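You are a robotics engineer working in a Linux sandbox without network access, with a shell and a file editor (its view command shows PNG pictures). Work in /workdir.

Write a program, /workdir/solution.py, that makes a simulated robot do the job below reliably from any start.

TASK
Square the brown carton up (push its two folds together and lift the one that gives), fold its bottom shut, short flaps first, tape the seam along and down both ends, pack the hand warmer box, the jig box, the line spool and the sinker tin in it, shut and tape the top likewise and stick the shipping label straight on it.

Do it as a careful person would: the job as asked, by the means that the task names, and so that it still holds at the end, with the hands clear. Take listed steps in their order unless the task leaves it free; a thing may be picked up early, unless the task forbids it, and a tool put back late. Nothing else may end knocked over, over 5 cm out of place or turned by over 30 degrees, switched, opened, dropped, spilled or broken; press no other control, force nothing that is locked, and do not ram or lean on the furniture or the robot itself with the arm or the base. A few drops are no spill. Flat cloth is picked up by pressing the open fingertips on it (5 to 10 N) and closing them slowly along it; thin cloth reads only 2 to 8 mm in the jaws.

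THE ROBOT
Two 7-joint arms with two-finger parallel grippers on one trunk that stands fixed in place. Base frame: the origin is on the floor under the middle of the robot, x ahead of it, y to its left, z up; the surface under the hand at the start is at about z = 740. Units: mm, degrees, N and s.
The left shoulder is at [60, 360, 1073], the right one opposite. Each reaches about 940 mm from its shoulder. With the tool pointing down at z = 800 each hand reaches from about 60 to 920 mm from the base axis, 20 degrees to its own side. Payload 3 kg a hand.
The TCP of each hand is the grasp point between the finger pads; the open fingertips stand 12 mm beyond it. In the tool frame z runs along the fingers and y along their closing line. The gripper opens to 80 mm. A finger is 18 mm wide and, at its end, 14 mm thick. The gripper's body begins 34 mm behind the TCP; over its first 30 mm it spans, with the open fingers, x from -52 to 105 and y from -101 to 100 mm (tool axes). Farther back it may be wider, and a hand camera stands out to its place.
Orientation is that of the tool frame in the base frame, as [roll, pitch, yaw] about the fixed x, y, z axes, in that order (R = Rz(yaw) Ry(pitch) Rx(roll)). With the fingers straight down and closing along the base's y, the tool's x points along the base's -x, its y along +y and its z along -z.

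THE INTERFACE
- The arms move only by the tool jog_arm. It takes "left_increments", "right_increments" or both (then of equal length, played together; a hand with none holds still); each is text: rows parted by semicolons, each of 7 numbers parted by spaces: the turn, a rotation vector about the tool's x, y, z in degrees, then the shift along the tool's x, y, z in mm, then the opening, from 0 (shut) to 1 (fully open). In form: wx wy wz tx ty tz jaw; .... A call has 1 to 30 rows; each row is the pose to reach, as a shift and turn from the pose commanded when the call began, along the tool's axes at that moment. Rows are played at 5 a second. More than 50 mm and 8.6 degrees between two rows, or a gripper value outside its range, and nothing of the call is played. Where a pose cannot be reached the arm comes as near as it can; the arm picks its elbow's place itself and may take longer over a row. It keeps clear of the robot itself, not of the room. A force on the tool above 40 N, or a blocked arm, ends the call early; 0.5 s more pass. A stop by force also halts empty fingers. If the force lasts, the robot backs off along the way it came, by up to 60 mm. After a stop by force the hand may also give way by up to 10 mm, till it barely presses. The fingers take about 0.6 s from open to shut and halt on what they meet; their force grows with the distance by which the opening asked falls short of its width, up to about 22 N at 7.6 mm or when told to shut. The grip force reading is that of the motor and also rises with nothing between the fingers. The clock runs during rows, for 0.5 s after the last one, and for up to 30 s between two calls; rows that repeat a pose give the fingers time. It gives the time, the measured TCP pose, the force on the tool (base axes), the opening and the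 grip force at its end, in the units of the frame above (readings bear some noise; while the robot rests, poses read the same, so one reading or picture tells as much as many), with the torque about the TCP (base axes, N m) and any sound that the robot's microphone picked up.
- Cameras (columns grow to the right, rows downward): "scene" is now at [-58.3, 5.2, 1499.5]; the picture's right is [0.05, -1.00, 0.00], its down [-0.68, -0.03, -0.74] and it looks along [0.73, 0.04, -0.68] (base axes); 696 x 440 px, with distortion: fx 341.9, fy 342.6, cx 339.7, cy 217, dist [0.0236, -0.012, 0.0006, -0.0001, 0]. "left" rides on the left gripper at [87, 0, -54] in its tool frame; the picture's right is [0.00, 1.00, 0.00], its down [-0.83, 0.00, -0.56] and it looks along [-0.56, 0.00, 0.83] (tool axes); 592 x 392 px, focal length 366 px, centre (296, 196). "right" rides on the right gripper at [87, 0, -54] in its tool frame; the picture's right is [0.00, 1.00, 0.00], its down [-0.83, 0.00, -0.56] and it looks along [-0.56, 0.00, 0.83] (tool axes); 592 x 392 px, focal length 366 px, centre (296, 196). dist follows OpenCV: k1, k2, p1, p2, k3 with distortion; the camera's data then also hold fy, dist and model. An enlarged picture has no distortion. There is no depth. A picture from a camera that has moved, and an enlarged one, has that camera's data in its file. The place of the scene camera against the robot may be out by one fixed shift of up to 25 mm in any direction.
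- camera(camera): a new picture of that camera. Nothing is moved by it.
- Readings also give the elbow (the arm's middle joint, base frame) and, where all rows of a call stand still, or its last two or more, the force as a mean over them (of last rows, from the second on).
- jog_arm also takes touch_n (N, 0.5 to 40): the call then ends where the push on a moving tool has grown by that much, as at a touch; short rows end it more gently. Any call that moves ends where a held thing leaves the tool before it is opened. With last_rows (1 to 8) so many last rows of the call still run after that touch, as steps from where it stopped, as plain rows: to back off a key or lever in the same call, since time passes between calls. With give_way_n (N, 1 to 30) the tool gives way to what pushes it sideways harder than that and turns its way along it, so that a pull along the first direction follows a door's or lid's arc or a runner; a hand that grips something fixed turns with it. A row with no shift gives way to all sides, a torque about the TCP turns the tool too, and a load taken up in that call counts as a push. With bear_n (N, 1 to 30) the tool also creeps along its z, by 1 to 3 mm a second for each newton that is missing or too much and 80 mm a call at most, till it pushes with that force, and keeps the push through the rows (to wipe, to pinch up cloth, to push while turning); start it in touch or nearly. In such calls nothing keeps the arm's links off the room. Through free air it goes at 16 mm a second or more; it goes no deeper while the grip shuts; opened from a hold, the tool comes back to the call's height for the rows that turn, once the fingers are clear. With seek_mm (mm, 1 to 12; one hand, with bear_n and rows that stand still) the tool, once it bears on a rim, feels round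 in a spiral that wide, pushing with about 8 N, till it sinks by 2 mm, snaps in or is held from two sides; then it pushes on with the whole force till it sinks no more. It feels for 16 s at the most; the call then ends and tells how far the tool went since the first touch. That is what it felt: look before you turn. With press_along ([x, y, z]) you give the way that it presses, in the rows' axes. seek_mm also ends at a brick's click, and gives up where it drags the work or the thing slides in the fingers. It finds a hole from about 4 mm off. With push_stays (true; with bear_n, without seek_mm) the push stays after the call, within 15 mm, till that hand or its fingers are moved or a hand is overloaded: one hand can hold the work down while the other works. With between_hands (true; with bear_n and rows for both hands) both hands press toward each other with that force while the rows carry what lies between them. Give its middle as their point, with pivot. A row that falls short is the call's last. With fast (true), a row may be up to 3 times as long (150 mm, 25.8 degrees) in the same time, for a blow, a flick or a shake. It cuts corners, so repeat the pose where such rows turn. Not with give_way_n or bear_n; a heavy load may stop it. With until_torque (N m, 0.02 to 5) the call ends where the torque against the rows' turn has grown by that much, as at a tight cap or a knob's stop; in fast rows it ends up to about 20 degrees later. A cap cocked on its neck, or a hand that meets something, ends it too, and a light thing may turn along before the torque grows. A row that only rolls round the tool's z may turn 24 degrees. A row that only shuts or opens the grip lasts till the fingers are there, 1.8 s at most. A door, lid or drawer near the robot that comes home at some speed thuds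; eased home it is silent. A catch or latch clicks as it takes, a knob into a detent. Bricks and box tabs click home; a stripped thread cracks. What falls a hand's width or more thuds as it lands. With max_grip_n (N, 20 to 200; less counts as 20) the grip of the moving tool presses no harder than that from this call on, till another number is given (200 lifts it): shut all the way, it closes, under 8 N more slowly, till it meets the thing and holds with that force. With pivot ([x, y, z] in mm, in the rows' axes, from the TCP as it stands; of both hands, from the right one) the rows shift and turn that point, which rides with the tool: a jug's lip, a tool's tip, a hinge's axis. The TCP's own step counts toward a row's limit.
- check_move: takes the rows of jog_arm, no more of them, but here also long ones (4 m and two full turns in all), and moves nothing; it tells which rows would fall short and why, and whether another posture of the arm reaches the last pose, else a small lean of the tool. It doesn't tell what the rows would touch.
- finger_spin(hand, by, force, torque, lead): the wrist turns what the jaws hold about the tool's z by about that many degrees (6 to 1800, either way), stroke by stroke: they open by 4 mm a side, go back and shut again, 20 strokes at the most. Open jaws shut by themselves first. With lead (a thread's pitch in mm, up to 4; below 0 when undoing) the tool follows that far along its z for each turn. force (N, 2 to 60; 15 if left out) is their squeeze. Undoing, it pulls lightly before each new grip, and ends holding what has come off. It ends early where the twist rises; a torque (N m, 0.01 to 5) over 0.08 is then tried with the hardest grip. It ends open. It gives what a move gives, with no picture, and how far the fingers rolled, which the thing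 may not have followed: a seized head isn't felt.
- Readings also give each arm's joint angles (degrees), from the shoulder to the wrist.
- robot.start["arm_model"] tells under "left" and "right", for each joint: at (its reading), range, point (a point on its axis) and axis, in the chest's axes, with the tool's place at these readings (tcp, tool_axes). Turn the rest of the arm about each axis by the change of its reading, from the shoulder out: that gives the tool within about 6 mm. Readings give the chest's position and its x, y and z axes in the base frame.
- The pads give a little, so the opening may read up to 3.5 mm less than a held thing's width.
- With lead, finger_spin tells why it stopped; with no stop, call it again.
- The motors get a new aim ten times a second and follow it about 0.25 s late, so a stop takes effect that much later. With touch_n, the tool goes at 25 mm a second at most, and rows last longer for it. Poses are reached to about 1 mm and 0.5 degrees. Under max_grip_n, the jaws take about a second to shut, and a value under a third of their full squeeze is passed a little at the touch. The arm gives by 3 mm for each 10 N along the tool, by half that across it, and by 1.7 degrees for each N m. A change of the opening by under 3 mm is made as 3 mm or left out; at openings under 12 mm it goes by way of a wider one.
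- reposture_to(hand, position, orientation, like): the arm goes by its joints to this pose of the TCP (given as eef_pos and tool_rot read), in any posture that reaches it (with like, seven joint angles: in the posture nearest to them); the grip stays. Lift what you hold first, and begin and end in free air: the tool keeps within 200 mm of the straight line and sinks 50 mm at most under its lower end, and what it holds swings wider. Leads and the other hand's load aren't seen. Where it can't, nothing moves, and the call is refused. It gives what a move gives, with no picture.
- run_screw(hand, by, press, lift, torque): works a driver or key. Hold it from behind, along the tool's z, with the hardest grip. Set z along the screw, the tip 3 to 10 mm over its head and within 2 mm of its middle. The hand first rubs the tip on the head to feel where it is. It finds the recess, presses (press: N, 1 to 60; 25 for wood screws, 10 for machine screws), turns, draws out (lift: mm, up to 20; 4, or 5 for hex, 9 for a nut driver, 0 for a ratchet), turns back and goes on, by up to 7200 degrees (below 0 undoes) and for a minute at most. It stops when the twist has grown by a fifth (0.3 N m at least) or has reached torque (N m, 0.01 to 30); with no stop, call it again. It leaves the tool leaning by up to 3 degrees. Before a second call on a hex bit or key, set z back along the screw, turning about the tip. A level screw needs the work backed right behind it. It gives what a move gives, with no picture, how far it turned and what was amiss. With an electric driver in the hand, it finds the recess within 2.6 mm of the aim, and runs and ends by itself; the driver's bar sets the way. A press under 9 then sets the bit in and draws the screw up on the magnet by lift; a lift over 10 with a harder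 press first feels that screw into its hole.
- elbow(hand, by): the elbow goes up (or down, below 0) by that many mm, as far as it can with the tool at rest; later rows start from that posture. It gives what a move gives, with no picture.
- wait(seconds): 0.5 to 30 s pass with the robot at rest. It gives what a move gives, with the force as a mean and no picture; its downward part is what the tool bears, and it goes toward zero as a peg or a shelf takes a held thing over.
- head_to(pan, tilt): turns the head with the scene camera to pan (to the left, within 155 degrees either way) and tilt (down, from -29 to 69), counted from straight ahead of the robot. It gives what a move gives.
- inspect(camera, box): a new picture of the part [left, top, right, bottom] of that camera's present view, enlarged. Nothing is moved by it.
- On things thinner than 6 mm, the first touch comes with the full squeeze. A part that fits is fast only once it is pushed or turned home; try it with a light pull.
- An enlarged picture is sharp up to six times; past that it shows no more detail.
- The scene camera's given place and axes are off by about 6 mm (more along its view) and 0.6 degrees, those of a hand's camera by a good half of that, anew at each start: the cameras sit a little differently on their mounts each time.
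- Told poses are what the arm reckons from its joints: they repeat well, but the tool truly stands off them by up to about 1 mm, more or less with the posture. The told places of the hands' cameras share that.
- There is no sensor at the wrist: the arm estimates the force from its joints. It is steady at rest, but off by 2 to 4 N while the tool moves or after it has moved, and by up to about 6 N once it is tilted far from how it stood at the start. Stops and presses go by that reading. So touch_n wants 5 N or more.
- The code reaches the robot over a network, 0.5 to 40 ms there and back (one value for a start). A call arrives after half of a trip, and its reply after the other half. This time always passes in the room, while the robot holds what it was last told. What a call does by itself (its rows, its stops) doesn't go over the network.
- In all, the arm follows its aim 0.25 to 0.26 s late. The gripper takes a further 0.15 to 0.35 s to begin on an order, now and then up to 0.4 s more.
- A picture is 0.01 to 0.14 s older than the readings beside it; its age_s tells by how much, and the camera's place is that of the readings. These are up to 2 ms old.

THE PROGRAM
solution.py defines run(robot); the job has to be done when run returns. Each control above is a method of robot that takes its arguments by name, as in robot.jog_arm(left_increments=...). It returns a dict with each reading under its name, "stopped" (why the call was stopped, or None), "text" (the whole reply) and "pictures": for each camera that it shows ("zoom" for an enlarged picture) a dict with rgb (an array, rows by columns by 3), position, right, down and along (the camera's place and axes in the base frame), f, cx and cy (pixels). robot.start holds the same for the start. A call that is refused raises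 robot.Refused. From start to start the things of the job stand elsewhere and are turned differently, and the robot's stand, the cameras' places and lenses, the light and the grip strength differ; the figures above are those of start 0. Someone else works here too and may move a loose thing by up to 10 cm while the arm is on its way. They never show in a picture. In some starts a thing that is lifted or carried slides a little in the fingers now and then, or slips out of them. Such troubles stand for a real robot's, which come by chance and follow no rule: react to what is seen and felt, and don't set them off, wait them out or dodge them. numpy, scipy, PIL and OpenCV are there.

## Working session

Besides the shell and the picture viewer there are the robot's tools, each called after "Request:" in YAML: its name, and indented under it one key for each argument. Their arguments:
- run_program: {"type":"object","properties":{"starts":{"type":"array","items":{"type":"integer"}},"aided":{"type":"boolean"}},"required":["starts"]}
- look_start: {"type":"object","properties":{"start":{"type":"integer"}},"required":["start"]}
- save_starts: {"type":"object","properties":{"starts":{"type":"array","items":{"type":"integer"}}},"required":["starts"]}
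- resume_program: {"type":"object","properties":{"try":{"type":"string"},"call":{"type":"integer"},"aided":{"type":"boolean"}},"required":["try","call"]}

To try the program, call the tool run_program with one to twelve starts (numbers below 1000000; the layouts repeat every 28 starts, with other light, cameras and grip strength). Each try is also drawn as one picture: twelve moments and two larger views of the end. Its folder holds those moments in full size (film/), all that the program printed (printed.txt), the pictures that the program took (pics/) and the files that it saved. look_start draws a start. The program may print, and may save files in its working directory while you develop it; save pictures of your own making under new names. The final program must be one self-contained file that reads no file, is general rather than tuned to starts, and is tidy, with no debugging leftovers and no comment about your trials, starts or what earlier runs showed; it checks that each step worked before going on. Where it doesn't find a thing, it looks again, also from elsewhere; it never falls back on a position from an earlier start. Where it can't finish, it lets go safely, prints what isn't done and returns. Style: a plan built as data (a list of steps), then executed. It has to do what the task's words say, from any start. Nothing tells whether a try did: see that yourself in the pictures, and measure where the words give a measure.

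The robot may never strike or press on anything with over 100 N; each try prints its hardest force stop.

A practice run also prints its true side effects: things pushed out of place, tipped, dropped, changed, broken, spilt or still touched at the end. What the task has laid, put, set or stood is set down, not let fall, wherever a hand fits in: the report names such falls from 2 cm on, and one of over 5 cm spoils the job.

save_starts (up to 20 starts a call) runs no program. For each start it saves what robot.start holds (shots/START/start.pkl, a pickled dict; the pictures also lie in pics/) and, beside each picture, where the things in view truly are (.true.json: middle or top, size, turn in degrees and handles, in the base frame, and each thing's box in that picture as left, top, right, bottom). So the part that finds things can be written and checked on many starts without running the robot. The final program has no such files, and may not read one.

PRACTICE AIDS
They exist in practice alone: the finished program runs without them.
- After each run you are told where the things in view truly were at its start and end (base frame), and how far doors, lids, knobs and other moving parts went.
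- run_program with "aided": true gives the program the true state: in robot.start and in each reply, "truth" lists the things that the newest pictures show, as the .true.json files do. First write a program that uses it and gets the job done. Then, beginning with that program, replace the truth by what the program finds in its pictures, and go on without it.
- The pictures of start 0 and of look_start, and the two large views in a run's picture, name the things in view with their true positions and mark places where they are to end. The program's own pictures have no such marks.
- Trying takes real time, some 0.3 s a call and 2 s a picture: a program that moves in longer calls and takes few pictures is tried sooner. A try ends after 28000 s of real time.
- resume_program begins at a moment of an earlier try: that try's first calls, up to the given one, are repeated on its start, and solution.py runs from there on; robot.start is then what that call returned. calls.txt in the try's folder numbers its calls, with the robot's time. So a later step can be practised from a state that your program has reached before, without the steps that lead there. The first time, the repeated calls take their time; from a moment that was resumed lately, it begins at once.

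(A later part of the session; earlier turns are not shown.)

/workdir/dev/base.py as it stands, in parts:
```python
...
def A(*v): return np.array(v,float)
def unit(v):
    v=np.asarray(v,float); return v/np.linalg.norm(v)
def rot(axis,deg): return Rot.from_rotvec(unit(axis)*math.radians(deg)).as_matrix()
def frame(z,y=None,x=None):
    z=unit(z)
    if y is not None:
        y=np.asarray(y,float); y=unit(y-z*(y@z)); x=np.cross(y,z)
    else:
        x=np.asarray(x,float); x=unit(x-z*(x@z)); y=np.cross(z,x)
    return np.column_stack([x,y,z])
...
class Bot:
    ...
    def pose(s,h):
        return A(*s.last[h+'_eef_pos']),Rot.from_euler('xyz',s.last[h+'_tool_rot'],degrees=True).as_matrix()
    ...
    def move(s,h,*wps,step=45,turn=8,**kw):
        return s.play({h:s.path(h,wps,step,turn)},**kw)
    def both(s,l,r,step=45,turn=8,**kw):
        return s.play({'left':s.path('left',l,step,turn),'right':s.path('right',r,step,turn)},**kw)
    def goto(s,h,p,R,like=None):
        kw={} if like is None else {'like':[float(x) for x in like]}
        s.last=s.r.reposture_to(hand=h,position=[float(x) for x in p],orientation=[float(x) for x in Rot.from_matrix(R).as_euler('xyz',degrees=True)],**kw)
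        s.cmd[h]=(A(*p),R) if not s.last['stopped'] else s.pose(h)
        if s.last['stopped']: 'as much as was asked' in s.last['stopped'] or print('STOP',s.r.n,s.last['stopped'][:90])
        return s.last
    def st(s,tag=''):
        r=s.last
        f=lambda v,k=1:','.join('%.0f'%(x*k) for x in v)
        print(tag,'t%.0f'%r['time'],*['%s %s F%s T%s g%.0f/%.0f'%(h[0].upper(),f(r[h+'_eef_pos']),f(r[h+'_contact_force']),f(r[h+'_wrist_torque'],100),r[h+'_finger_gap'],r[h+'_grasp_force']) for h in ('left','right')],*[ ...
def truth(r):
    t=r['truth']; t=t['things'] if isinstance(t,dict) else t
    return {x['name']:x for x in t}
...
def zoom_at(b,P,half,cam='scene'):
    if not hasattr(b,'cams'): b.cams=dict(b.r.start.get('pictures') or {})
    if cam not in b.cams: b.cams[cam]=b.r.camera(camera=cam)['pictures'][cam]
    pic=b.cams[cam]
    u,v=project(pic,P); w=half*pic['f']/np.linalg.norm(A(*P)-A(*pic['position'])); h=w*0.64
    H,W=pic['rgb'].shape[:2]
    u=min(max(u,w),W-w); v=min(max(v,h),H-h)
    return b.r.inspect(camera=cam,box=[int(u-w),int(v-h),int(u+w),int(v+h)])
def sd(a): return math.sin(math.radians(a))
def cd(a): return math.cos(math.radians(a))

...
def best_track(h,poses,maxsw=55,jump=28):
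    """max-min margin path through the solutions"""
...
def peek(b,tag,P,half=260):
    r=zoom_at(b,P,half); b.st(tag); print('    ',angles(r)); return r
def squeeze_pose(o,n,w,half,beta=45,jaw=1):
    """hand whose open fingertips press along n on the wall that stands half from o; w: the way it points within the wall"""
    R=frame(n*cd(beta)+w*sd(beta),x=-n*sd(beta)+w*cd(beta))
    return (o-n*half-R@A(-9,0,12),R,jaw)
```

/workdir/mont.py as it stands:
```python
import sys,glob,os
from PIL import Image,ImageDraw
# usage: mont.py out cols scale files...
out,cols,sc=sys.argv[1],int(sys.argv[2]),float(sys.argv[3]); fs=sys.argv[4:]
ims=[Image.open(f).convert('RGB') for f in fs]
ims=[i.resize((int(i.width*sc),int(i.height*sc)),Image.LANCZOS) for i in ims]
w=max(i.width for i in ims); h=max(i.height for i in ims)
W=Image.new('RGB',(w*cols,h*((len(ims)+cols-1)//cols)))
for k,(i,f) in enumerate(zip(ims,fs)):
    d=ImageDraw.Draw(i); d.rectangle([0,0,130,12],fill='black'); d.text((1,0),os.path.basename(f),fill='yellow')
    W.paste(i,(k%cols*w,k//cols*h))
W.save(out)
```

```bash
cd /workdir; grep -A1 touch_n runs/021_start6/log.txt | grep jog | sed 's/.* R /R /' | cut -c1-50 | paste - - | head -8; python mont.py pics/m.png 3 0.8 runs/005_start1/pics/{030_left,031_zoom,034_zoom,037_left,038_zoom,041_zoom}.png
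```

```text
R 700,-290,763 F0,1,1 T-16,4,-9 g0/31 | stopped in	R 700,-290,762 F-5,-0,12 T-11,13,-8 g0/32 | 
R 700,-292,765 F1,2,1 T-29,23,7 g40/0 | stopped in	R 700,-292,765 F-5,2,15 T-28,31,4 g40/0 | 
R 700,-285,765 F1,2,1 T-9,18,-4 g40/0 | stopped in	R 701,-284,764 F-4,2,12 T-15,21,-4 g40/0 | 
R 700,-280,766 F1,2,0 T-11,26,-7 g0/31 | stopped i	R 700,-280,765 F-1,3,9 T-24,26,-9 g0/31 | 
R 700,-129,764 F0,1,1 T-8,11,-4 g0/32 | stopped in	R 700,-129,763 F-4,-0,12 T-16,17,-6 g0/32 | 
R 700,-132,766 F1,1,1 T-14,18,8 g40/0 | stopped in	R 701,-132,766 F1,2,11 T-11,39,9 g40/0 | 
R 699,-126,765 F1,1,1 T-17,30,-4 g40/0 | stopped i	R 700,-126,765 F-3,-0,12 T-23,45,-6 g40/1 | 
R 700,-120,766 F-0,2,2 T-28,6,0 g0/31 | stopped in	R 700,-120,765 F-4,1,12 T-36,12,-3 g0/31 | 
```

View /workdir/pics/m.png

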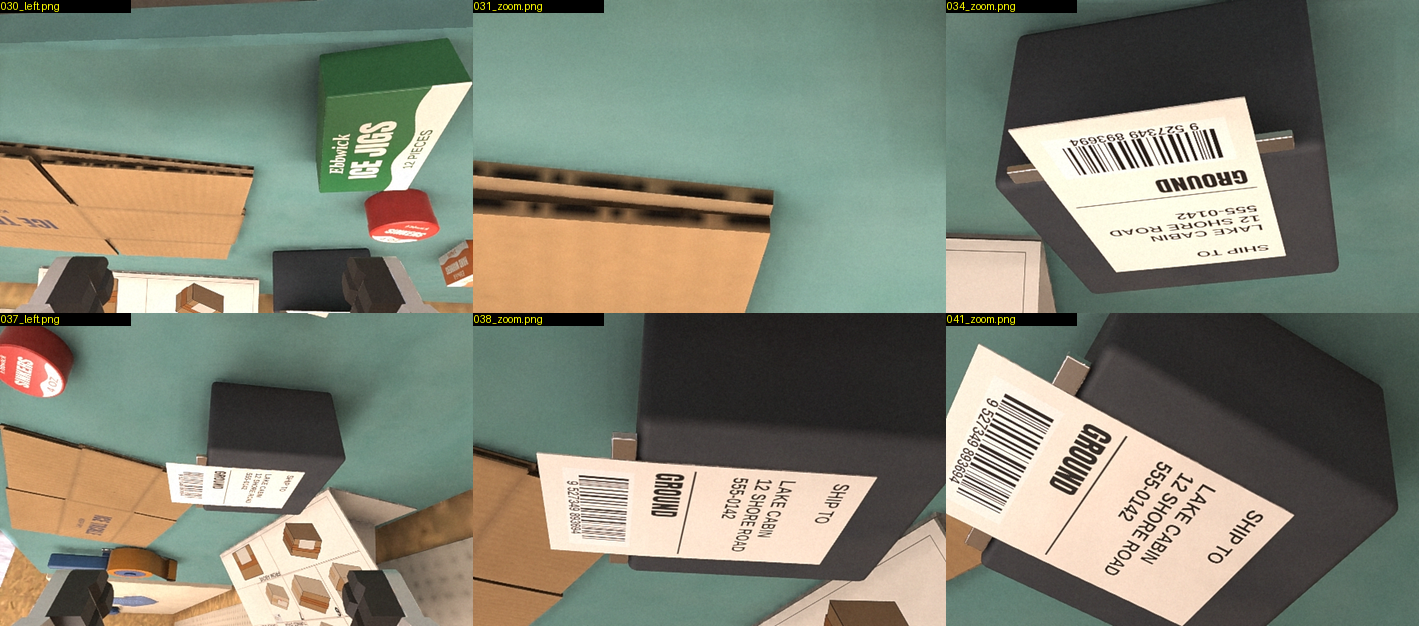

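```bash
cd /workdir; cat > dev/e1.py <<'E'
def run(robot):
    b=Bot(robot); h='right'
    def F(): return A(*b.last[h+'_contact_force'])
    def test(tag,P,R,tip,jaw):
        p=A(*P)-R@A(*tip)
        b.move(h,(p+Z*30,R,jaw),(p+Z*8,),(None,),(None,)); F0=F()
        b.move(h,(p-Z*10,),touch_n=8,step=4); p=b.cmd[h][0]-Z*6; z=(p+R@A(*tip))[2]+6
        b.move(h,(p-Z*0,),*[(p+X*k,) for k in (3,6,9,12,12,12)]); F1=F()-F0; x1=b.pose(h)[0][0]
        b.move(h,(p-X*6,),(None,),(None,),step=3); F2=F()-F0; x2=b.pose(h)[0][0]
        print(tag,'z%.1f N%.0f'%(z,F1[2]),'mu %.2f'%((F2[0]-F1[0])/(F1[2]+F2[2])),'moved %.1f'%(x1-x2))
        b.move(h,(p+X*0,),(p+Z*30,),step=6)
    for name,P in (('back',(700,-290,752)),('left',(700,-130,751))):
        for a in (28,36,42,48):
            R=frame(-Z*cd(a)+Y*sd(a),x=Y*cd(a)+Z*sd(a)); test(name+' camup %d'%a,P,R,(-9,0,12),0.5)
        R=frame(-Z*cd(24)+Y*sd(24),y=Y); test(name+' back 24',P,R,(0,-14,12),0)
        R=frame(-Z*cd(38)+Y*sd(38),y=Y); test(name+' back 38',P,R,(0,-54,12),1)
E
cat dev/base.py dev/e1.py > solution.py
```

```text
(no output)
```

Request:
run_program:
  starts: [6]

```text
start 6: the program ran to its end; ended at 112 s after 60 calls; force stops 0; side effects: none; picture: runs/022_start6/film.png
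truly, at the start (base frame, mm): hand warmer box middle [706.0, 147.0, 757.0], turned -56.0 degrees; brown carton inside top [655.0, -125.0, 818.0], turned -90.0 degrees; jig box middle [605.0, 282.0, 753.0], turned 141.0 degrees; line spool middle [577.0, 178.0, 752.0], turned -171.0 degrees; sinker tin middle [710.0, 272.0, 754.0], turned -8.0 degrees; shipping label middle [851.0, 89.0, 815.0], turned -100.0 degrees; brown carton back bottom flap middle [611.0, -275.0, 751.0], turned to 0.0 degrees (shut 90.0, open 0.0); brown carton front bottom flap middle [611.0, -125.0, 742.0], turned to 0.0 degrees (shut 90.0, open 0.0); brown carton left bottom flap middle [615.0, -100.0, 748.0], turned to 0.0 degrees (shut 90.0, open 0.0); brown carton back wall middle [700.0, -275.0, 751.0], turned to 178.0 degrees (shut 90.0, open 0.0); brown carton left wall middle [700.0, -100.0, 748.0], turned to 2.0 degrees (shut 90.0, open 0.0); brown carton back top flap middle [789.0, -275.0, 751.0], turned to 0.0 degrees (shut 90.0, open 0.0); brown carton left top flap middle [785.0, -100.0, 748.0], turned to 0.0 degrees (shut 90.0, open 0.0); brown carton front top flap middle [789.0, -125.0, 742.0], turned to 0.0 degrees (shut 90.0, open 0.0); blue tape gun middle [749.0, -461.0, 769.0], turned 6.0 degrees
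truly, at the end (base frame, mm): hand warmer box middle [706.0, 147.0, 757.0], turned -56.0 degrees; brown carton inside top [665.0, -124.0, 818.0], turned -93.0 degrees; jig box middle [605.0, 282.0, 753.0], turned 141.0 degrees; line spool middle [577.0, 178.0, 752.0], turned -171.0 degrees; sinker tin middle [710.0, 272.0, 754.0], turned -8.0 degrees; shipping label middle [851.0, 89.0, 815.0], turned -100.0 degrees; brown carton left wall middle [711.0, -101.0, 748.0], turned to 2.0 degrees (shut 90.0, open 0.0); brown carton left bottom flap middle [626.0, -96.0, 748.0], turned to 0.0 degrees (shut 90.0, open 0.0); brown carton front bottom flap middle [621.0, -121.0, 742.0], turned to 0.1 degrees (shut 90.0, open 0.0); brown carton left top flap middle [796.0, -106.0, 748.0], turned to 0.0 degrees (shut 90.0, open 0.0); brown carton front top flap middle [798.0, -132.0, 742.0], turned to 0.1 degrees (shut 90.0, open 0.0); brown carton back wall middle [701.0, -276.0, 751.0], turned to 178.0 degrees (shut 90.0, open 0.0); brown carton back bottom flap middle [612.0, -271.0, 751.0], turned to 0.0 degrees (shut 90.0, open 0.0); brown carton back top flap middle [790.0, -281.0, 751.0], turned to 0.0 degrees (shut 90.0, open 0.0); label feeder middle [876.0, 85.0, 777.0], turned -100.0 degrees; blue tape gun middle [749.0, -461.0, 769.0], turned 6.0 degrees
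truly, parts that move: brown carton back bottom flap turns from 90 (shut) to 0 (open) degrees: 0 at the start, 0 to 0 on the way, 0 at the end; brown carton front bottom flap turns from 90 (shut) to 0 (open) degrees: 0 at the start, 0 to 0.1 on the way, 0.1 at the end; brown carton left bottom flap turns from 90 (shut) to 0 (open) degrees: 0 at the start, 0 to 0 on the way, 0 at the end; brown carton back wall turns from 90 (shut) to 0 (open) degrees: 178 at the start, 178 to 178 on the way, 178 at the end; brown carton left wall turns from 90 (shut) to 0 (open) degrees: 2 at the start, 2 to 2 on the way, 2 at the end; brown carton back top flap turns from 90 (shut) to 0 (open) degrees: 0 at the start, 0 to 0 on the way, 0 at the end; brown carton left top flap turns from 90 (shut) to 0 (open) degrees: 0 at the start, 0 to 0 on the way, 0 at the end; brown carton front top flap turns from 90 (shut) to 0 (open) degrees: 0 at the start, 0 to 0.1 on the way, 0.1 at the end
back camup 28 z750.5 N13 mu 0.49 moved 14.5
back camup 36 z750.6 N12 mu 0.42 moved 14.3
back camup 42 z750.6 N12 mu 0.53 moved 15.0
back camup 48 z750.8 N13 mu 0.06 moved 18.0
back back 24 z750.2 N13 mu 0.44 moved 14.6
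back back 38 z750.3 N12 mu 0.48 moved 15.3
left camup 28 z751.0 N10 mu 0.34 moved 15.6
left camup 36 z751.2 N13 mu 0.32 moved 15.3
left camup 42 z751.0 N12 mu 0.40 moved 15.0
left camup 48 z751.2 N12 mu -0.01 moved 18.6
left back 24 z750.8 N12 mu 0.33 moved 14.9
left back 38 z751.0 N13 mu 0.38 moved 15.3
```

```bash
cd /workdir; python - <<'E'
s=open('dev/base.py').read()
i=s.index('def squeeze_pose')
s=s[:i]+'''def squeeze_pose(o,n,w,half,beta=25,jaw=1):
    """hand whose open fingertips press along n on the wall that stands half from o; w: the way it points within the wall"""
    R=frame(n*cd(beta)+w*sd(beta),x=n*sd(beta)-w*cd(beta))
    return (o-n*half-R@A(9,0,12),R,jaw)
def turn(b,o0,u0,o1,u1,t0,t1,off,gap=0.4):
    """off: grip point in (forward, up) at the start"""
    def poses(s,half,lift=0):
        u=unit(u0+(u1-u0)*s); f=np.cross(u,Z); t=t0+(t1-t0)*s; R=rot(u,t0-t)
        g=o0+(o1-o0)*s+R@(f*off[0]+Z*off[1])+Z*lift; w=-Z*cd(t)+f*sd(t)
        return squeeze_pose(g,-u,w,half,jaw=gap),squeeze_pose(g,u,w,half,jaw=gap)
    def go(*ps,**kw): b.both([p[0] for p in ps],[p[1] for p in ps],**kw)
    seq=[poses(0,135,120),poses(0,130)]+[poses(s,100,30) for s in np.linspace(0,1,7)]+[poses(1,130)]
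    for i,h in enumerate(('left','right')):
        m,qs=best_track(h,[p[i][:2] for p in seq]); print(h,round(m),qs[0].round())
        b.move(h,(None,None,gap)); b.goto(h,*seq[0][i][:2],like=qs[0][:7])
    go(poses(0,130)); go(poses(0,110),step=8); go(poses(0,98),step=3); b.st('squeezed')
    go(poses(0,98,15),step=8)
    go(*[poses(s,98,15+45*math.sin(math.pi*s)) for s in np.linspace(0,1,14)[1:]]); peek(b,'turned',o1)
    go(poses(1,98,0),step=4); b.st('down')
    go(poses(1,115),step=5); go(poses(1,150,30),poses(1,160,150))
    return peek(b,'free',o1)
'''
open('dev/base.py','w').write(s)
E
cat > dev/d2.py <<'E'
def run(robot):
    b=Bot(robot)
    turn(b,A(691,-129,818),rot(Z,-4)@Y,A(640,-130,867),Y,38,-52,(0,20))
E
cat dev/base.py dev/d2.py > solution.py
```

```text
(no output)
```

Request:
resume_program:
  try: "019_start6"
  call: 20
  aided: true

```text
start 6: the program ran to its end; ended at 67 s after 15 calls; force stops 0; side effects: none; picture: runs/023_start6/film.png
truly, at the start (base frame, mm): hand warmer box middle [706.0, 147.0, 757.0], turned -56.0 degrees; brown carton inside top [655.0, -125.0, 818.0], turned -90.0 degrees; jig box middle [605.0, 282.0, 753.0], turned 141.0 degrees; line spool middle [577.0, 178.0, 752.0], turned -171.0 degrees; sinker tin middle [710.0, 272.0, 754.0], turned -8.0 degrees; shipping label middle [851.0, 89.0, 815.0], turned -100.0 degrees; brown carton back bottom flap middle [611.0, -275.0, 751.0], turned to 0.0 degrees (shut 90.0, open 0.0); brown carton front bottom flap middle [611.0, -125.0, 742.0], turned to 0.0 degrees (shut 90.0, open 0.0); brown carton left bottom flap middle [615.0, -100.0, 748.0], turned to 0.0 degrees (shut 90.0, open 0.0); brown carton back wall middle [700.0,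 -275.0, 751.0], turned to 178.0 degrees (shut 90.0, open 0.0); brown carton left wall middle [700.0, -100.0, 748.0], turned to 2.0 degrees (shut 90.0, open 0.0); brown carton back top flap middle [789.0, -275.0, 751.0], turned to 0.0 degrees (shut 90.0, open 0.0); brown carton left top flap middle [785.0, -100.0, 748.0], turned to 0.0 degrees (shut 90.0, open 0.0); brown carton front top flap middle [789.0, -125.0, 742.0], turned to 0.0 degrees (shut 90.0, open 0.0); blue tape gun middle [749.0, -461.0, 769.0], turned 6.0 degrees
truly, at the end (base frame, mm): brown carton middle [660.0, -127.0, 742.0], turned -91.0 degrees; hand warmer box middle [706.0, 171.0, 757.0], turned -57.0 degrees; jig box middle [605.0, 282.0, 753.0], turned 141.0 degrees; line spool middle [577.0, 178.0, 752.0], turned -171.0 degrees; sinker tin middle [710.0, 272.0, 754.0], turned -8.0 degrees; shipping label middle [851.0, 90.0, 815.0], turned -101.0 degrees; brown carton left wall middle [662.0, -27.0, 819.0], turned to 88.6 degrees (shut 90.0, open 0.0); brown carton right wall middle [658.0, -231.0, 819.0], turned to 88.6 degrees (shut 90.0, open 0.0); brown carton back wall middle [660.0, -131.0, 895.0], turned to 91.4 degrees (shut 90.0, open 0.0); brown carton left bottom flap middle [577.0, -25.0, 819.0], turned to -0.0 degrees (shut 90.0, open 0.0); brown carton right top flap middle [743.0, -232.0, 818.0], turned to 0.0 degrees (shut 90.0, open 0.0); brown carton right bottom flap middle [573.0, -229.0, 818.0], turned to 0.0 degrees (shut 90.0, open 0.0); brown carton back bottom flap middle [571.0, -129.0, 895.0], turned to 0.0 degrees (shut 90.0, open 0.0); brown carton left top flap middle [747.0, -30.0, 819.0], turned to 1.1 degrees (shut 90.0, open 0.0); brown carton back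 top flap middle [749.0, -133.0, 896.0], turned to -1.0 degrees (shut 90.0, open 0.0); blue tape gun middle [749.0, -461.0, 769.0], turned 6.0 degrees
truly, parts that move: brown carton back bottom flap turns from 90 (shut) to 0 (open) degrees: 0 at the start, 0 to 0 on the way, 0 at the end; brown carton front bottom flap turns from 90 (shut) to 0 (open) degrees: 0 at the start, 0 to 1.3 on the way, 1.2 at the end; brown carton left bottom flap turns from 90 (shut) to 0 (open) degrees: 0 at the start, 0 to 0 on the way, -0 at the end; brown carton back wall turns from 90 (shut) to 0 (open) degrees: 178 at the start, 45 to 178 on the way, 91.4 at the end; brown carton left wall turns from 90 (shut) to 0 (open) degrees: 2 at the start, 2 to 135.1 on the way, 88.6 at the end; brown carton back top flap turns from 90 (shut) to 0 (open) degrees: 0 at the start, -8.3 to 0 on the way, -1 at the end; brown carton left top flap turns from 90 (shut) to 0 (open) degrees: 0 at the start, 0 to 13.3 on the way, 1.1 at the end; brown carton front top flap turns from 90 (shut) to 0 (open) degrees: 0 at the start, 0 to 0.7 on the way, 0.7 at the end
left 18 [  7.  34.  14. 102.  92.  49.   7.   8.]
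right 30 [-35.  27.  32. 117.  78.  56.   3.  14.]
squeezed t58 L 702,-11,836 F-0,11,-2 T-22,-40,30 g32/0 R 685,-247,836 F1,-6,-1 T-15,22,4 g32/0
turned t62 L 660,-12,882 F2,11,5 T7,-41,75 g32/0 R 659,-248,882 F2,-9,4 T-19,25,22 g31/0
     bw=91.7 c=661,-127,742/-91/0 in=616,-126,818/-91 ltf=1.1 lw=88.4 rw=88.4
down t64 L 661,-12,868 F5,12,5 T-22,-27,38 g32/0 R 659,-248,868 F4,-7,6 T15,49,68 g32/2
free t67 L 657,44,1014 F0,3,0 T7,-23,35 g32/0 R 657,-305,1015 F1,2,-1 T-16,26,30 g32/0
     bw=91.4 c=660,-127,742/-91/0 in=615,-126,818/-91 ltf=1.1 lw=88.6 rw=88.6
```

```bash
cd /workdir; grep jog runs/023_start6/log.txt | sed 's/{.*}//' | cut -c1-170; python mont.py pics/m.png 2 0.9 runs/023_start6/pics/*zoom.png
```

```text
1 jog_arm  | L 700,142,956 F-1,2,-0 T-20,-14,4 g32/0 R 699,-210,954 F0,2,-1 T-17,16,-3 g80/0 | 
3 jog_arm  | L 704,20,955 F-1,3,0 T-6,-30,35 g32/0 R 699,-210,954 F0,2,-1 T-19,15,-6 g32/0 | 
5 jog_arm  | L 703,15,836 F-1,3,0 T4,-41,42 g32/0 R 682,-273,836 F2,2,-1 T-16,12,8 g32/0 | 
6 jog_arm  | L 702,-5,836 F2,4,-1 T-12,-22,8 g32/0 R 685,-253,835 F2,3,-1 T-16,31,16 g32/0 | 
7 jog_arm  | L 702,-11,836 F-0,11,-2 T-22,-40,30 g32/0 R 685,-247,836 F1,-6,-1 T-15,22,4 g32/0 | 
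8 jog_arm  | L 703,-11,850 F1,10,0 T3,-25,20 g32/0 R 685,-247,849 F2,-6,-1 T-15,31,18 g32/0 | 
9 jog_arm  | L 660,-12,882 F2,11,5 T7,-41,75 g32/0 R 659,-248,882 F2,-9,4 T-19,25,22 g31/0 | 
12 jog_arm  | L 661,-12,868 F5,12,5 T-22,-27,38 g32/0 R 659,-248,868 F4,-7,6 T15,49,68 g32/2 | 
13 jog_arm  | L 657,-0,865 F0,4,-1 T-2,-26,27 g32/0 R 658,-260,865 F1,1,-0 T-14,31,40 g32/0 | 
14 jog_arm  | L 657,44,1014 F0,3,0 T7,-23,35 g32/0 R 657,-305,1015 F1,2,-1 T-16,26,30 g32/0 | 
```

View /workdir/pics/m.png

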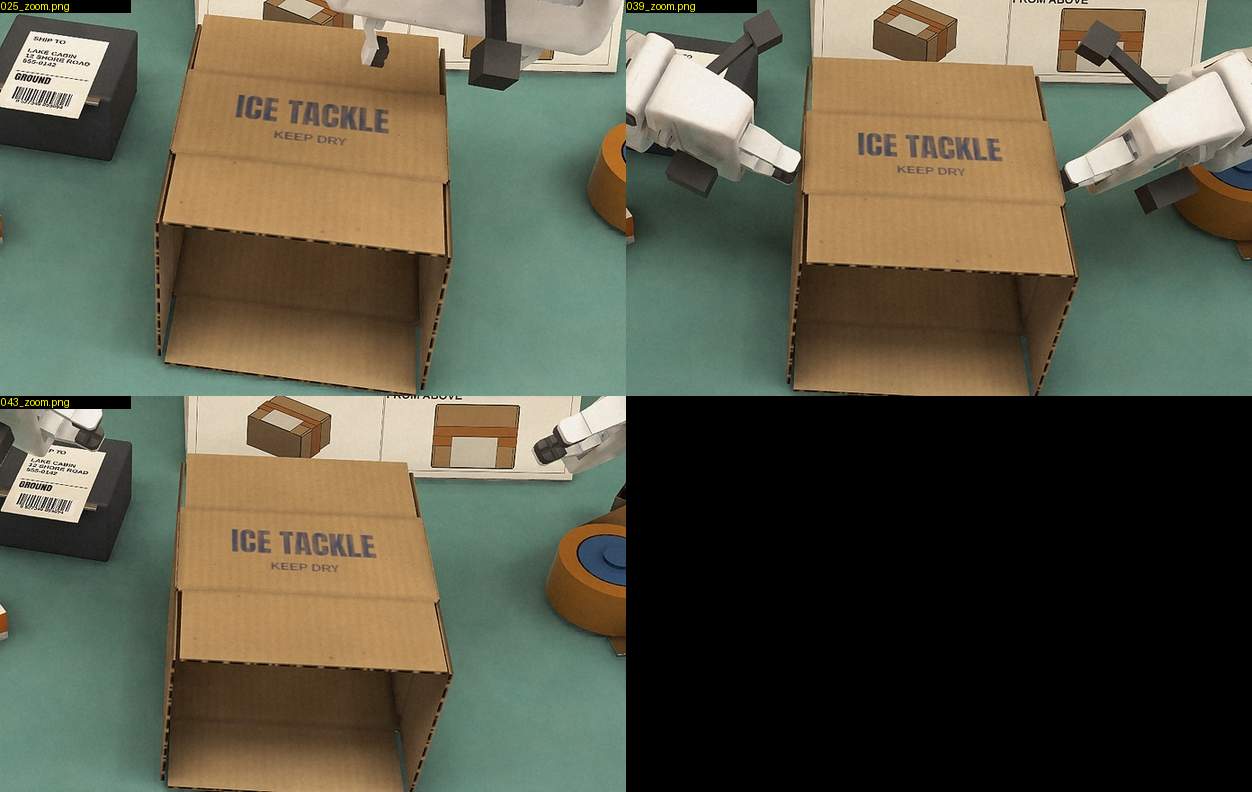

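```bash
cd /workdir; cat > dev/d2.py <<'E'
def run(robot):
    b=Bot(robot); b.jaw={'left':.4,'right':.4}
    u=unit(b.cmd['left'][0]-b.cmd['right'][0]); 
    def sh(dy,dz,a=0,**kw):
        R=rot(u,a); w={}
        for h,s in (('left',-1),('right',1)):
            p,Q=b.cmd[h]; tip=p+Q@A(9,0,12)+u*s*dy+Z*dz; w[h]=[(tip-R@Q@A(9,0,12),R@Q)]
        b.both(w['left'],w['right'],**kw)
    def pk(t):
        T=truth(zoom_at(b,A(690,-130,850),260)); b.st(t); print('      ',[(k[13:18],T[k]['centre']) for k in T if 'back wall' in k or 'back bottom' in k])
    sh(3,0,step=2); pk(0)
    for k in range(2): sh(0,25,step=6); pk('up')
    for k in range(4): sh(0,5,10,turn=3); pk('rot')
E
cat dev/base.py dev/d2.py > solution.py
```

```text
(no output)
```

Request:
resume_program:
  try: "023_start6"
  call: 27
  aided: true

```text
start 6: the program ran to its end; ended at 68 s after 15 calls; force stops 0; side effects: parcel right is still touched; parcel left is still touched; picture: runs/024_start6/film.png
truly, at the start (base frame, mm): hand warmer box middle [706.0, 147.0, 757.0], turned -56.0 degrees; brown carton inside top [655.0, -125.0, 818.0], turned -90.0 degrees; jig box middle [605.0, 282.0, 753.0], turned 141.0 degrees; line spool middle [577.0, 178.0, 752.0], turned -171.0 degrees; sinker tin middle [710.0, 272.0, 754.0], turned -8.0 degrees; shipping label middle [851.0, 89.0, 815.0], turned -100.0 degrees; brown carton back bottom flap middle [611.0, -275.0, 751.0], turned to 0.0 degrees (shut 90.0, open 0.0); brown carton front bottom flap middle [611.0, -125.0, 742.0], turned to 0.0 degrees (shut 90.0, open 0.0); brown carton left bottom flap middle [615.0, -100.0, 748.0], turned to 0.0 degrees (shut 90.0, open 0.0); brown carton back wall middle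 [700.0, -275.0, 751.0], turned to 178.0 degrees (shut 90.0, open 0.0); brown carton left wall middle [700.0, -100.0, 748.0], turned to 2.0 degrees (shut 90.0, open 0.0); brown carton back top flap middle [789.0, -275.0, 751.0], turned to 0.0 degrees (shut 90.0, open 0.0); brown carton left top flap middle [785.0, -100.0, 748.0], turned to 0.0 degrees (shut 90.0, open 0.0); brown carton front top flap middle [789.0, -125.0, 742.0], turned to 0.0 degrees (shut 90.0, open 0.0); blue tape gun middle [749.0, -461.0, 769.0], turned 6.0 degrees
truly, at the end (base frame, mm): brown carton middle [689.0, -128.0, 748.0], turned -94.0 degrees; hand warmer box middle [706.0, 171.0, 757.0], turned -57.0 degrees; jig box middle [605.0, 282.0, 753.0], turned 141.0 degrees; line spool middle [577.0, 178.0, 752.0], turned -171.0 degrees; sinker tin middle [710.0, 272.0, 754.0], turned -8.0 degrees; shipping label middle [851.0, 90.0, 815.0], turned -101.0 degrees; brown carton right wall middle [682.0, -228.0, 831.0], turned to 87.5 degrees (shut 90.0, open 0.0); brown carton left wall middle [696.0, -25.0, 819.0], turned to 87.5 degrees (shut 90.0, open 0.0); brown carton back wall middle [690.0, -125.0, 902.0], turned to 92.6 degrees (shut 90.0, open 0.0); brown carton right top flap middle [767.0, -234.0, 831.0], turned to 0.0 degrees (shut 90.0, open 0.0); brown carton right bottom flap middle [598.0, -222.0, 831.0], turned to 0.0 degrees (shut 90.0, open 0.0); brown carton left top flap middle [781.0, -32.0, 819.0], turned to 1.1 degrees (shut 90.0, open 0.0); brown carton left bottom flap middle [612.0, -20.0, 819.0], turned to -0.0 degrees (shut 90.0, open 0.0); brown carton back top flap middle [778.0, -131.0, 902.0], turned to -1.2 degrees (shut 90.0, open 0.0); brown carton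 back bottom flap middle [601.0, -119.0, 902.0], turned to 0.0 degrees (shut 90.0, open 0.0); brown carton front top flap middle [778.0, -135.0, 748.0], turned to 0.7 degrees (shut 90.0, open 0.0)
truly, parts that move: brown carton back bottom flap turns from 90 (shut) to 0 (open) degrees: 0 at the start, 0 to 0 on the way, 0 at the end; brown carton front bottom flap turns from 90 (shut) to 0 (open) degrees: 0 at the start, 0 to 0 on the way, 0 at the end; brown carton left bottom flap turns from 90 (shut) to 0 (open) degrees: 0 at the start, 0 to 0 on the way, -0 at the end; brown carton back wall turns from 90 (shut) to 0 (open) degrees: 178 at the start, 87.8 to 178 on the way, 92.6 at the end; brown carton left wall turns from 90 (shut) to 0 (open) degrees: 2 at the start, 2 to 92.2 on the way, 87.5 at the end; brown carton back top flap turns from 90 (shut) to 0 (open) degrees: 0 at the start, -1.2 to 0 on the way, -1.2 at the end; brown carton left top flap turns from 90 (shut) to 0 (open) degrees: 0 at the start, 0 to 1.2 on the way, 1.1 at the end; brown carton front top flap turns from 90 (shut) to 0 (open) degrees: 0 at the start, 0 to 0.7 on the way, 0.7 at the end
0 t59 L 702,-11,835 F-0,16,-1 T-17,-40,27 g32/0 R 686,-247,835 F1,-10,-1 T-13,25,9 g32/0
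       [('back ', [690.0, -129.0, 895.0]), ('back ', [601.0, -123.0, 895.0])]
up t61 L 702,-11,860 F1,15,-2 T-33,-34,5 g32/0 R 686,-246,860 F2,-11,-0 T-24,31,23 g32/0
       [('back ', [690.0, -129.0, 895.0]), ('back ', [601.0, -123.0, 895.0])]
up t62 L 703,-11,884 F-0,15,-2 T-14,-34,17 g32/0 R 685,-246,885 F1,-12,-0 T-33,21,41 g32/0
       [('back ', [690.0, -128.0, 895.0]), ('back ', [601.0, -122.0, 895.0])]
rot t64 L 702,-11,889 F3,15,-2 T-18,-27,-21 g32/0 R 685,-246,890 F2,-10,-1 T-19,36,58 g32/0
       [('back ', [690.0, -128.0, 895.0]), ('back ', [601.0, -122.0, 895.0])]
rot t65 L 702,-11,894 F1,17,-1 T-6,-26,-12 g32/0 R 684,-246,895 F0,-12,-1 T-15,27,44 g32/0
       [('back ', [690.0, -129.0, 895.0]), ('back ', [601.0, -123.0, 895.0])]
rot t66 L 701,-14,901 F-1,12,3 T3,-38,14 g32/0 R 684,-244,900 F0,-8,-1 T-12,17,24 g32/0
       [('back ', [690.0, -126.0, 899.0]), ('back ', [601.0, -120.0, 899.0])]
rot t68 L 700,-16,906 F1,9,2 T6,-34,43 g32/0 R 683,-242,905 F1,-6,-2 T-1,26,4 g32/0
       [('back ', [690.0, -125.0, 902.0]), ('back ', [601.0, -119.0, 902.0])]
```

```bash
cd /workdir; cat > dev/d2.py <<'E'
def run(robot):
    b=Bot(robot); b.jaw={'left':.4,'right':.4}
    u=unit(b.cmd['left'][0]-b.cmd['right'][0]); 
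    def sh(dy,dz,dx=0,**kw):
        w={}
        for h,s in (('left',-1),('right',1)):
            p,Q=b.cmd[h]; w[h]=[(p+u*s*dy+Z*dz+X*dx,),(None,),(None,)]
        b.both(w['left'],w['right'],**kw)
    def pk(t):
        T=truth(zoom_at(b,A(690,-130,850),260)); print(t,b.last['left_contact_force'],b.last['right_contact_force'],b.last['left_eef_pos'],[T[k]['centre'] for k in T if 'back wall' in k])
    sh(6,0,step=2); pk(0)
    for dz in (-15,-15,15,15,-15): sh(0,dz,step=3); pk(dz)
    sh(0,0,-20,step=3); pk('x')
    sh(0,25,step=3,between_hands=True,bear_n=15); pk('between')
    print(b.last['text'][-300:])
E
cat dev/base.py dev/d2.py > solution.py
```

```text
(no output)
```

Request:
resume_program:
  try: "023_start6"
  call: 27
  aided: true

```text
start 6: the program ran to its end; ended at 75 s after 17 calls; force stops 0; side effects: parcel right is still touched; parcel left is still touched; picture: runs/025_start6/film.png
truly, at the start (base frame, mm): hand warmer box middle [706.0, 147.0, 757.0], turned -56.0 degrees; brown carton inside top [655.0, -125.0, 818.0], turned -90.0 degrees; jig box middle [605.0, 282.0, 753.0], turned 141.0 degrees; line spool middle [577.0, 178.0, 752.0], turned -171.0 degrees; sinker tin middle [710.0, 272.0, 754.0], turned -8.0 degrees; shipping label middle [851.0, 89.0, 815.0], turned -100.0 degrees; brown carton back bottom flap middle [611.0, -275.0, 751.0], turned to 0.0 degrees (shut 90.0, open 0.0); brown carton front bottom flap middle [611.0, -125.0, 742.0], turned to 0.0 degrees (shut 90.0, open 0.0); brown carton left bottom flap middle [615.0, -100.0, 748.0], turned to 0.0 degrees (shut 90.0, open 0.0); brown carton back wall middle [700.0, -275.0, 751.0], turned to 178.0 degrees (shut 90.0, open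 0.0); brown carton left wall middle [700.0, -100.0, 748.0], turned to 2.0 degrees (shut 90.0, open 0.0); brown carton back top flap middle [789.0, -275.0, 751.0], turned to 0.0 degrees (shut 90.0, open 0.0); brown carton left top flap middle [785.0, -100.0, 748.0], turned to 0.0 degrees (shut 90.0, open 0.0); brown carton front top flap middle [789.0, -125.0, 742.0], turned to 0.0 degrees (shut 90.0, open 0.0); blue tape gun middle [749.0, -461.0, 769.0], turned 6.0 degrees
truly, at the end (base frame, mm): brown carton middle [689.0, -131.0, 742.0], turned -94.0 degrees; hand warmer box middle [706.0, 171.0, 757.0], turned -57.0 degrees; jig box middle [605.0, 282.0, 753.0], turned 141.0 degrees; line spool middle [577.0, 178.0, 752.0], turned -171.0 degrees; sinker tin middle [710.0, 272.0, 754.0], turned -8.0 degrees; shipping label middle [851.0, 90.0, 815.0], turned -101.0 degrees; brown carton left wall middle [697.0, -29.0, 819.0], turned to 90.4 degrees (shut 90.0, open 0.0); brown carton right wall middle [682.0, -232.0, 819.0], turned to 90.4 degrees (shut 90.0, open 0.0); brown carton left bottom flap middle [612.0, -22.0, 819.0], turned to -0.0 degrees (shut 90.0, open 0.0); brown carton right bottom flap middle [597.0, -225.0, 819.0], turned to 0.0 degrees (shut 90.0, open 0.0); brown carton left top flap middle [782.0, -36.0, 819.0], turned to 1.1 degrees (shut 90.0, open 0.0); brown carton right top flap middle [767.0, -238.0, 819.0], turned to 0.0 degrees (shut 90.0, open 0.0); brown carton back wall middle [689.0, -130.0, 895.0], turned to 89.6 degrees (shut 90.0, open 0.0); brown carton back bottom flap middle [601.0, -123.0, 895.0], turned to 0.0 degrees (shut 90.0, open 0.0); brown carton back top flap middle [778.0, -136.0, 896.0], turned to -1.2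 degrees (shut 90.0, open 0.0); brown carton front bottom flap middle [601.0, -124.0, 743.0], turned to 1.2 degrees (shut 90.0, open 0.0)
truly, parts that move: brown carton back bottom flap turns from 90 (shut) to 0 (open) degrees: 0 at the start, 0 to 0 on the way, 0 at the end; brown carton front bottom flap turns from 90 (shut) to 0 (open) degrees: 0 at the start, 0 to 1.2 on the way, 1.2 at the end; brown carton left bottom flap turns from 90 (shut) to 0 (open) degrees: 0 at the start, 0 to 0 on the way, -0 at the end; brown carton back wall turns from 90 (shut) to 0 (open) degrees: 178 at the start, 89.6 to 178 on the way, 89.6 at the end; brown carton left wall turns from 90 (shut) to 0 (open) degrees: 2 at the start, 2 to 90.4 on the way, 90.4 at the end; brown carton back top flap turns from 90 (shut) to 0 (open) degrees: 0 at the start, -1.2 to 0 on the way, -1.2 at the end; brown carton left top flap turns from 90 (shut) to 0 (open) degrees: 0 at the start, 0 to 1.2 on the way, 1.1 at the end; brown carton front top flap turns from 90 (shut) to 0 (open) degrees: 0 at the start, 0 to 0.7 on the way, 0.7 at the end
0 [1.9, 19.7, 0.0] [0.9, -15.1, -0.7] [703.3, -11.2, 834.5] [[690.0, -128.0, 895.0]]
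-15 [2.0, 21.0, -0.5] [0.8, -15.3, -0.7] [703.5, -10.9, 819.4] [[690.0, -128.0, 895.0]]
-15 [3.6, 21.3, -1.7] [0.9, -15.7, -0.4] [703.2, -11.2, 804.4] [[690.0, -128.0, 895.0]]
15 [1.2, 20.9, -3.2] [0.3, -15.1, -1.1] [703.4, -11.0, 819.3] [[690.0, -128.0, 895.0]]
15 [0.2, 18.9, -1.2] [0.4, -14.7, -1.2] [703.0, -11.1, 834.3] [[690.0, -128.0, 895.0]]
-15 [1.2, 20.0, -1.1] [0.7, -16.2, 0.0] [703.7, -11.0, 819.0] [[690.0, -128.0, 895.0]]
x [1.4, 20.5, -0.3] [1.1, -14.7, 1.0] [683.4, -11.2, 819.5] [[690.0, -130.0, 895.0]]
between [2.4, 17.3, -1.1] [1.1, -11.6, -1.1] [682.5, -11.0, 844.3] [[689.0, -130.0, 895.0]]
 -9.9]
right_elbow: [302.1, -455.0, 1271.0]
left joints allow a turn about the tool's z of: [200.0, -120.0]
right joints allow a turn about the tool's z of: [120.0, -200.0]
chest position: [0.0, -0.2, 1072.9]
chest axes: [[1.0, 0.0, 0.0], [0.0, 1.0, 0.0], [0.0, 0.0, 1.0]]
head pan, tilt: [2.1, 43.3]
```

```bash
cd /workdir; cat > dev/d2.py <<'E'
def run(robot):
    b=Bot(robot); b.jaw={'left':.4,'right':.4}
    u=rot(Z,-4)@Y; f=np.cross(u,Z); o=A(693,-129,860)
    def F(): return A(*b.last['left_contact_force'])
    def test(tag,R,tip,jaw):
        p=o+u*102-R@A(*tip)
        b.move('left',(b.cmd['left'][0]+u*15,),(p+u*15,R,jaw),(p+u*4,),(None,),(None,)); F0=F()
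        b.move('left',(p-u*10,),(None,),(None,),step=3); p=b.cmd['left'][0]
        b.move('left',(p-Z*10,),(None,),(None,),step=3); F1=F()-F0
        b.move('left',(p-Z*2,),(None,),(None,),step=3); F2=F()-F0
        print(tag,F1.round(1),F2.round(1),b.last['left_wrist_torque'])
    b.move('left',(b.cmd['left'][0]+u*15,)); b.move('right',(b.cmd['right'][0]+Z*24,))
    for be in (25,10,0):
        test('camup %d'%be,squeeze_pose(o,-u,-Z,0,be)[1],(9,0,12),.4)
    test('camup 10 shut',squeeze_pose(o,-u,-Z,0,10)[1],(9,0,12),0)
    test('camup 10 open',squeeze_pose(o,-u,-Z,0,10)[1],(9,0,12),.8)
    test('side 10',squeeze_pose(o,-u,unit(-Z+f),0,10)[1],(9,0,12),0)
E
cat dev/base.py dev/d2.py > solution.py
```

```text
(no output)
```

Request:
resume_program:
  try: "023_start6"
  call: 27
  aided: true

```text
start 6: the program ran to its end; ended at 102 s after 26 calls; force stops 0; side effects: parcel right is still touched; parcel left is still touched; picture: runs/026_start6/film.png
truly, at the start (base frame, mm): hand warmer box middle [706.0, 147.0, 757.0], turned -56.0 degrees; brown carton inside top [655.0, -125.0, 818.0], turned -90.0 degrees; jig box middle [605.0, 282.0, 753.0], turned 141.0 degrees; line spool middle [577.0, 178.0, 752.0], turned -171.0 degrees; sinker tin middle [710.0, 272.0, 754.0], turned -8.0 degrees; shipping label middle [851.0, 89.0, 815.0], turned -100.0 degrees; brown carton back bottom flap middle [611.0, -275.0, 751.0], turned to 0.0 degrees (shut 90.0, open 0.0); brown carton front bottom flap middle [611.0, -125.0, 742.0], turned to 0.0 degrees (shut 90.0, open 0.0); brown carton left bottom flap middle [615.0, -100.0, 748.0], turned to 0.0 degrees (shut 90.0, open 0.0); brown carton back wall middle [700.0, -275.0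, 751.0], turned to 178.0 degrees (shut 90.0, open 0.0); brown carton left wall middle [700.0, -100.0, 748.0], turned to 2.0 degrees (shut 90.0, open 0.0); brown carton back top flap middle [789.0, -275.0, 751.0], turned to 0.0 degrees (shut 90.0, open 0.0); brown carton left top flap middle [785.0, -100.0, 748.0], turned to 0.0 degrees (shut 90.0, open 0.0); brown carton front top flap middle [789.0, -125.0, 742.0], turned to 0.0 degrees (shut 90.0, open 0.0); blue tape gun middle [749.0, -461.0, 769.0], turned 6.0 degrees
truly, at the end (base frame, mm): brown carton middle [715.0, -123.0, 783.0], turned -87.0 degrees; hand warmer box middle [706.0, 171.0, 757.0], turned -57.0 degrees; brown carton inside top [674.0, -97.0, 857.0], turned -87.0 degrees; jig box middle [605.0, 282.0, 753.0], turned 141.0 degrees; line spool middle [577.0, 178.0, 752.0], turned -171.0 degrees; sinker tin middle [710.0, 272.0, 754.0], turned -8.0 degrees; shipping label middle [851.0, 90.0, 815.0], turned -101.0 degrees; brown carton left wall middle [715.0, -39.0, 823.0], turned to 59.9 degrees (shut 90.0, open 0.0); brown carton right wall middle [726.0, -229.0, 895.0], turned to 59.9 degrees (shut 90.0, open 0.0); brown carton right bottom flap middle [641.0, -232.0, 900.0], turned to 0.2 degrees (shut 90.0, open 0.0); brown carton left bottom flap middle [630.0, -42.0, 828.0], turned to 0.4 degrees (shut 90.0, open 0.0); brown carton left top flap middle [800.0, -37.0, 818.0], turned to 1.0 degrees (shut 90.0, open 0.0); brown carton back wall middle [725.0, -145.0, 935.0], turned to 120.1 degrees (shut 90.0, open 0.0); brown carton right top flap middle [810.0, -226.0, 890.0], turned to 0.0 degrees (shut 90.0, open 0.0); brown carton back bottom flap middle [637.0, -148.0, 940.0],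 turned to 0.0 degrees (shut 90.0, open 0.0); brown carton front bottom flap middle [627.0, -126.0, 789.0], turned to 1.2 degrees (shut 90.0, open 0.0)
truly, parts that move: brown carton back bottom flap turns from 90 (shut) to 0 (open) degrees: 0 at the start, 0 to 0 on the way, 0 at the end; brown carton front bottom flap turns from 90 (shut) to 0 (open) degrees: 0 at the start, 0 to 1.2 on the way, 1.2 at the end; brown carton left bottom flap turns from 90 (shut) to 0 (open) degrees: 0 at the start, 0 to 0.4 on the way, 0.4 at the end; brown carton back wall turns from 90 (shut) to 0 (open) degrees: 178 at the start, 88.2 to 178 on the way, 120.1 at the end; brown carton left wall turns from 90 (shut) to 0 (open) degrees: 2 at the start, 2 to 91.8 on the way, 59.9 at the end; brown carton back top flap turns from 90 (shut) to 0 (open) degrees: 0 at the start, -1.2 to 0 on the way, -1.1 at the end; brown carton left top flap turns from 90 (shut) to 0 (open) degrees: 0 at the start, 0 to 1.2 on the way, 1 at the end; brown carton front top flap turns from 90 (shut) to 0 (open) degrees: 0 at the start, 0 to 0.7 on the way, 0.6 at the end
camup 25 [ 1.8 10.7 -3.2] [ 1.   9.3 -2.4] [-0.07, -0.29, 0.06]
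camup 10 [-0.2 11.8 14.1] [ 0.7 11.  -1.6] [-0.19, -0.29, 0.41]
camup 0 [-0.4 12.7 15.7] [ 1.2 10.1 -0.9] [-0.06, -0.29, 0.07]
camup 10 shut [ 1.8 11.7 13.1] [ 3.7 10.9 -2. ] [-0.18, -0.28, 0.18]
camup 10 open [-0.4 13.3 15.7] [-0.3 12.   0. ] [-0.14, -0.33, 0.29]
side 10 [-1.3 -7.2 -3.4] [-0.6 -7.3 -4.8] [0.0, -0.32, 0.33]
```

```bash
cd /workdir; python - <<'E'
s=open('dev/base.py').read()
s=s.replace('''half,beta=25,jaw=1):''','''half,beta=30,jaw=1):''').replace('''x=n*sd(beta)-w*cd(beta))
    return (o-n*half-R@A(9,0,12),R,jaw)''','''x=-n*sd(beta)+w*cd(beta))
    return (o-n*half-R@A(-9,0,12),R,jaw)''')
s=s.replace("go(poses(0,98,15),step=8)","go(poses(0,98,15),step=8); peek(b,'lifted',o1)")
open('dev/base.py','w').write(s)
E
cat > dev/d2.py <<'E'
def run(robot):
    b=Bot(robot)
    turn(b,A(691,-129,818),rot(Z,-4)@Y,A(640,-130,867),Y,38,-52,(0,20))
E
cat dev/base.py dev/d2.py > solution.py
```

```text
(no output)
```

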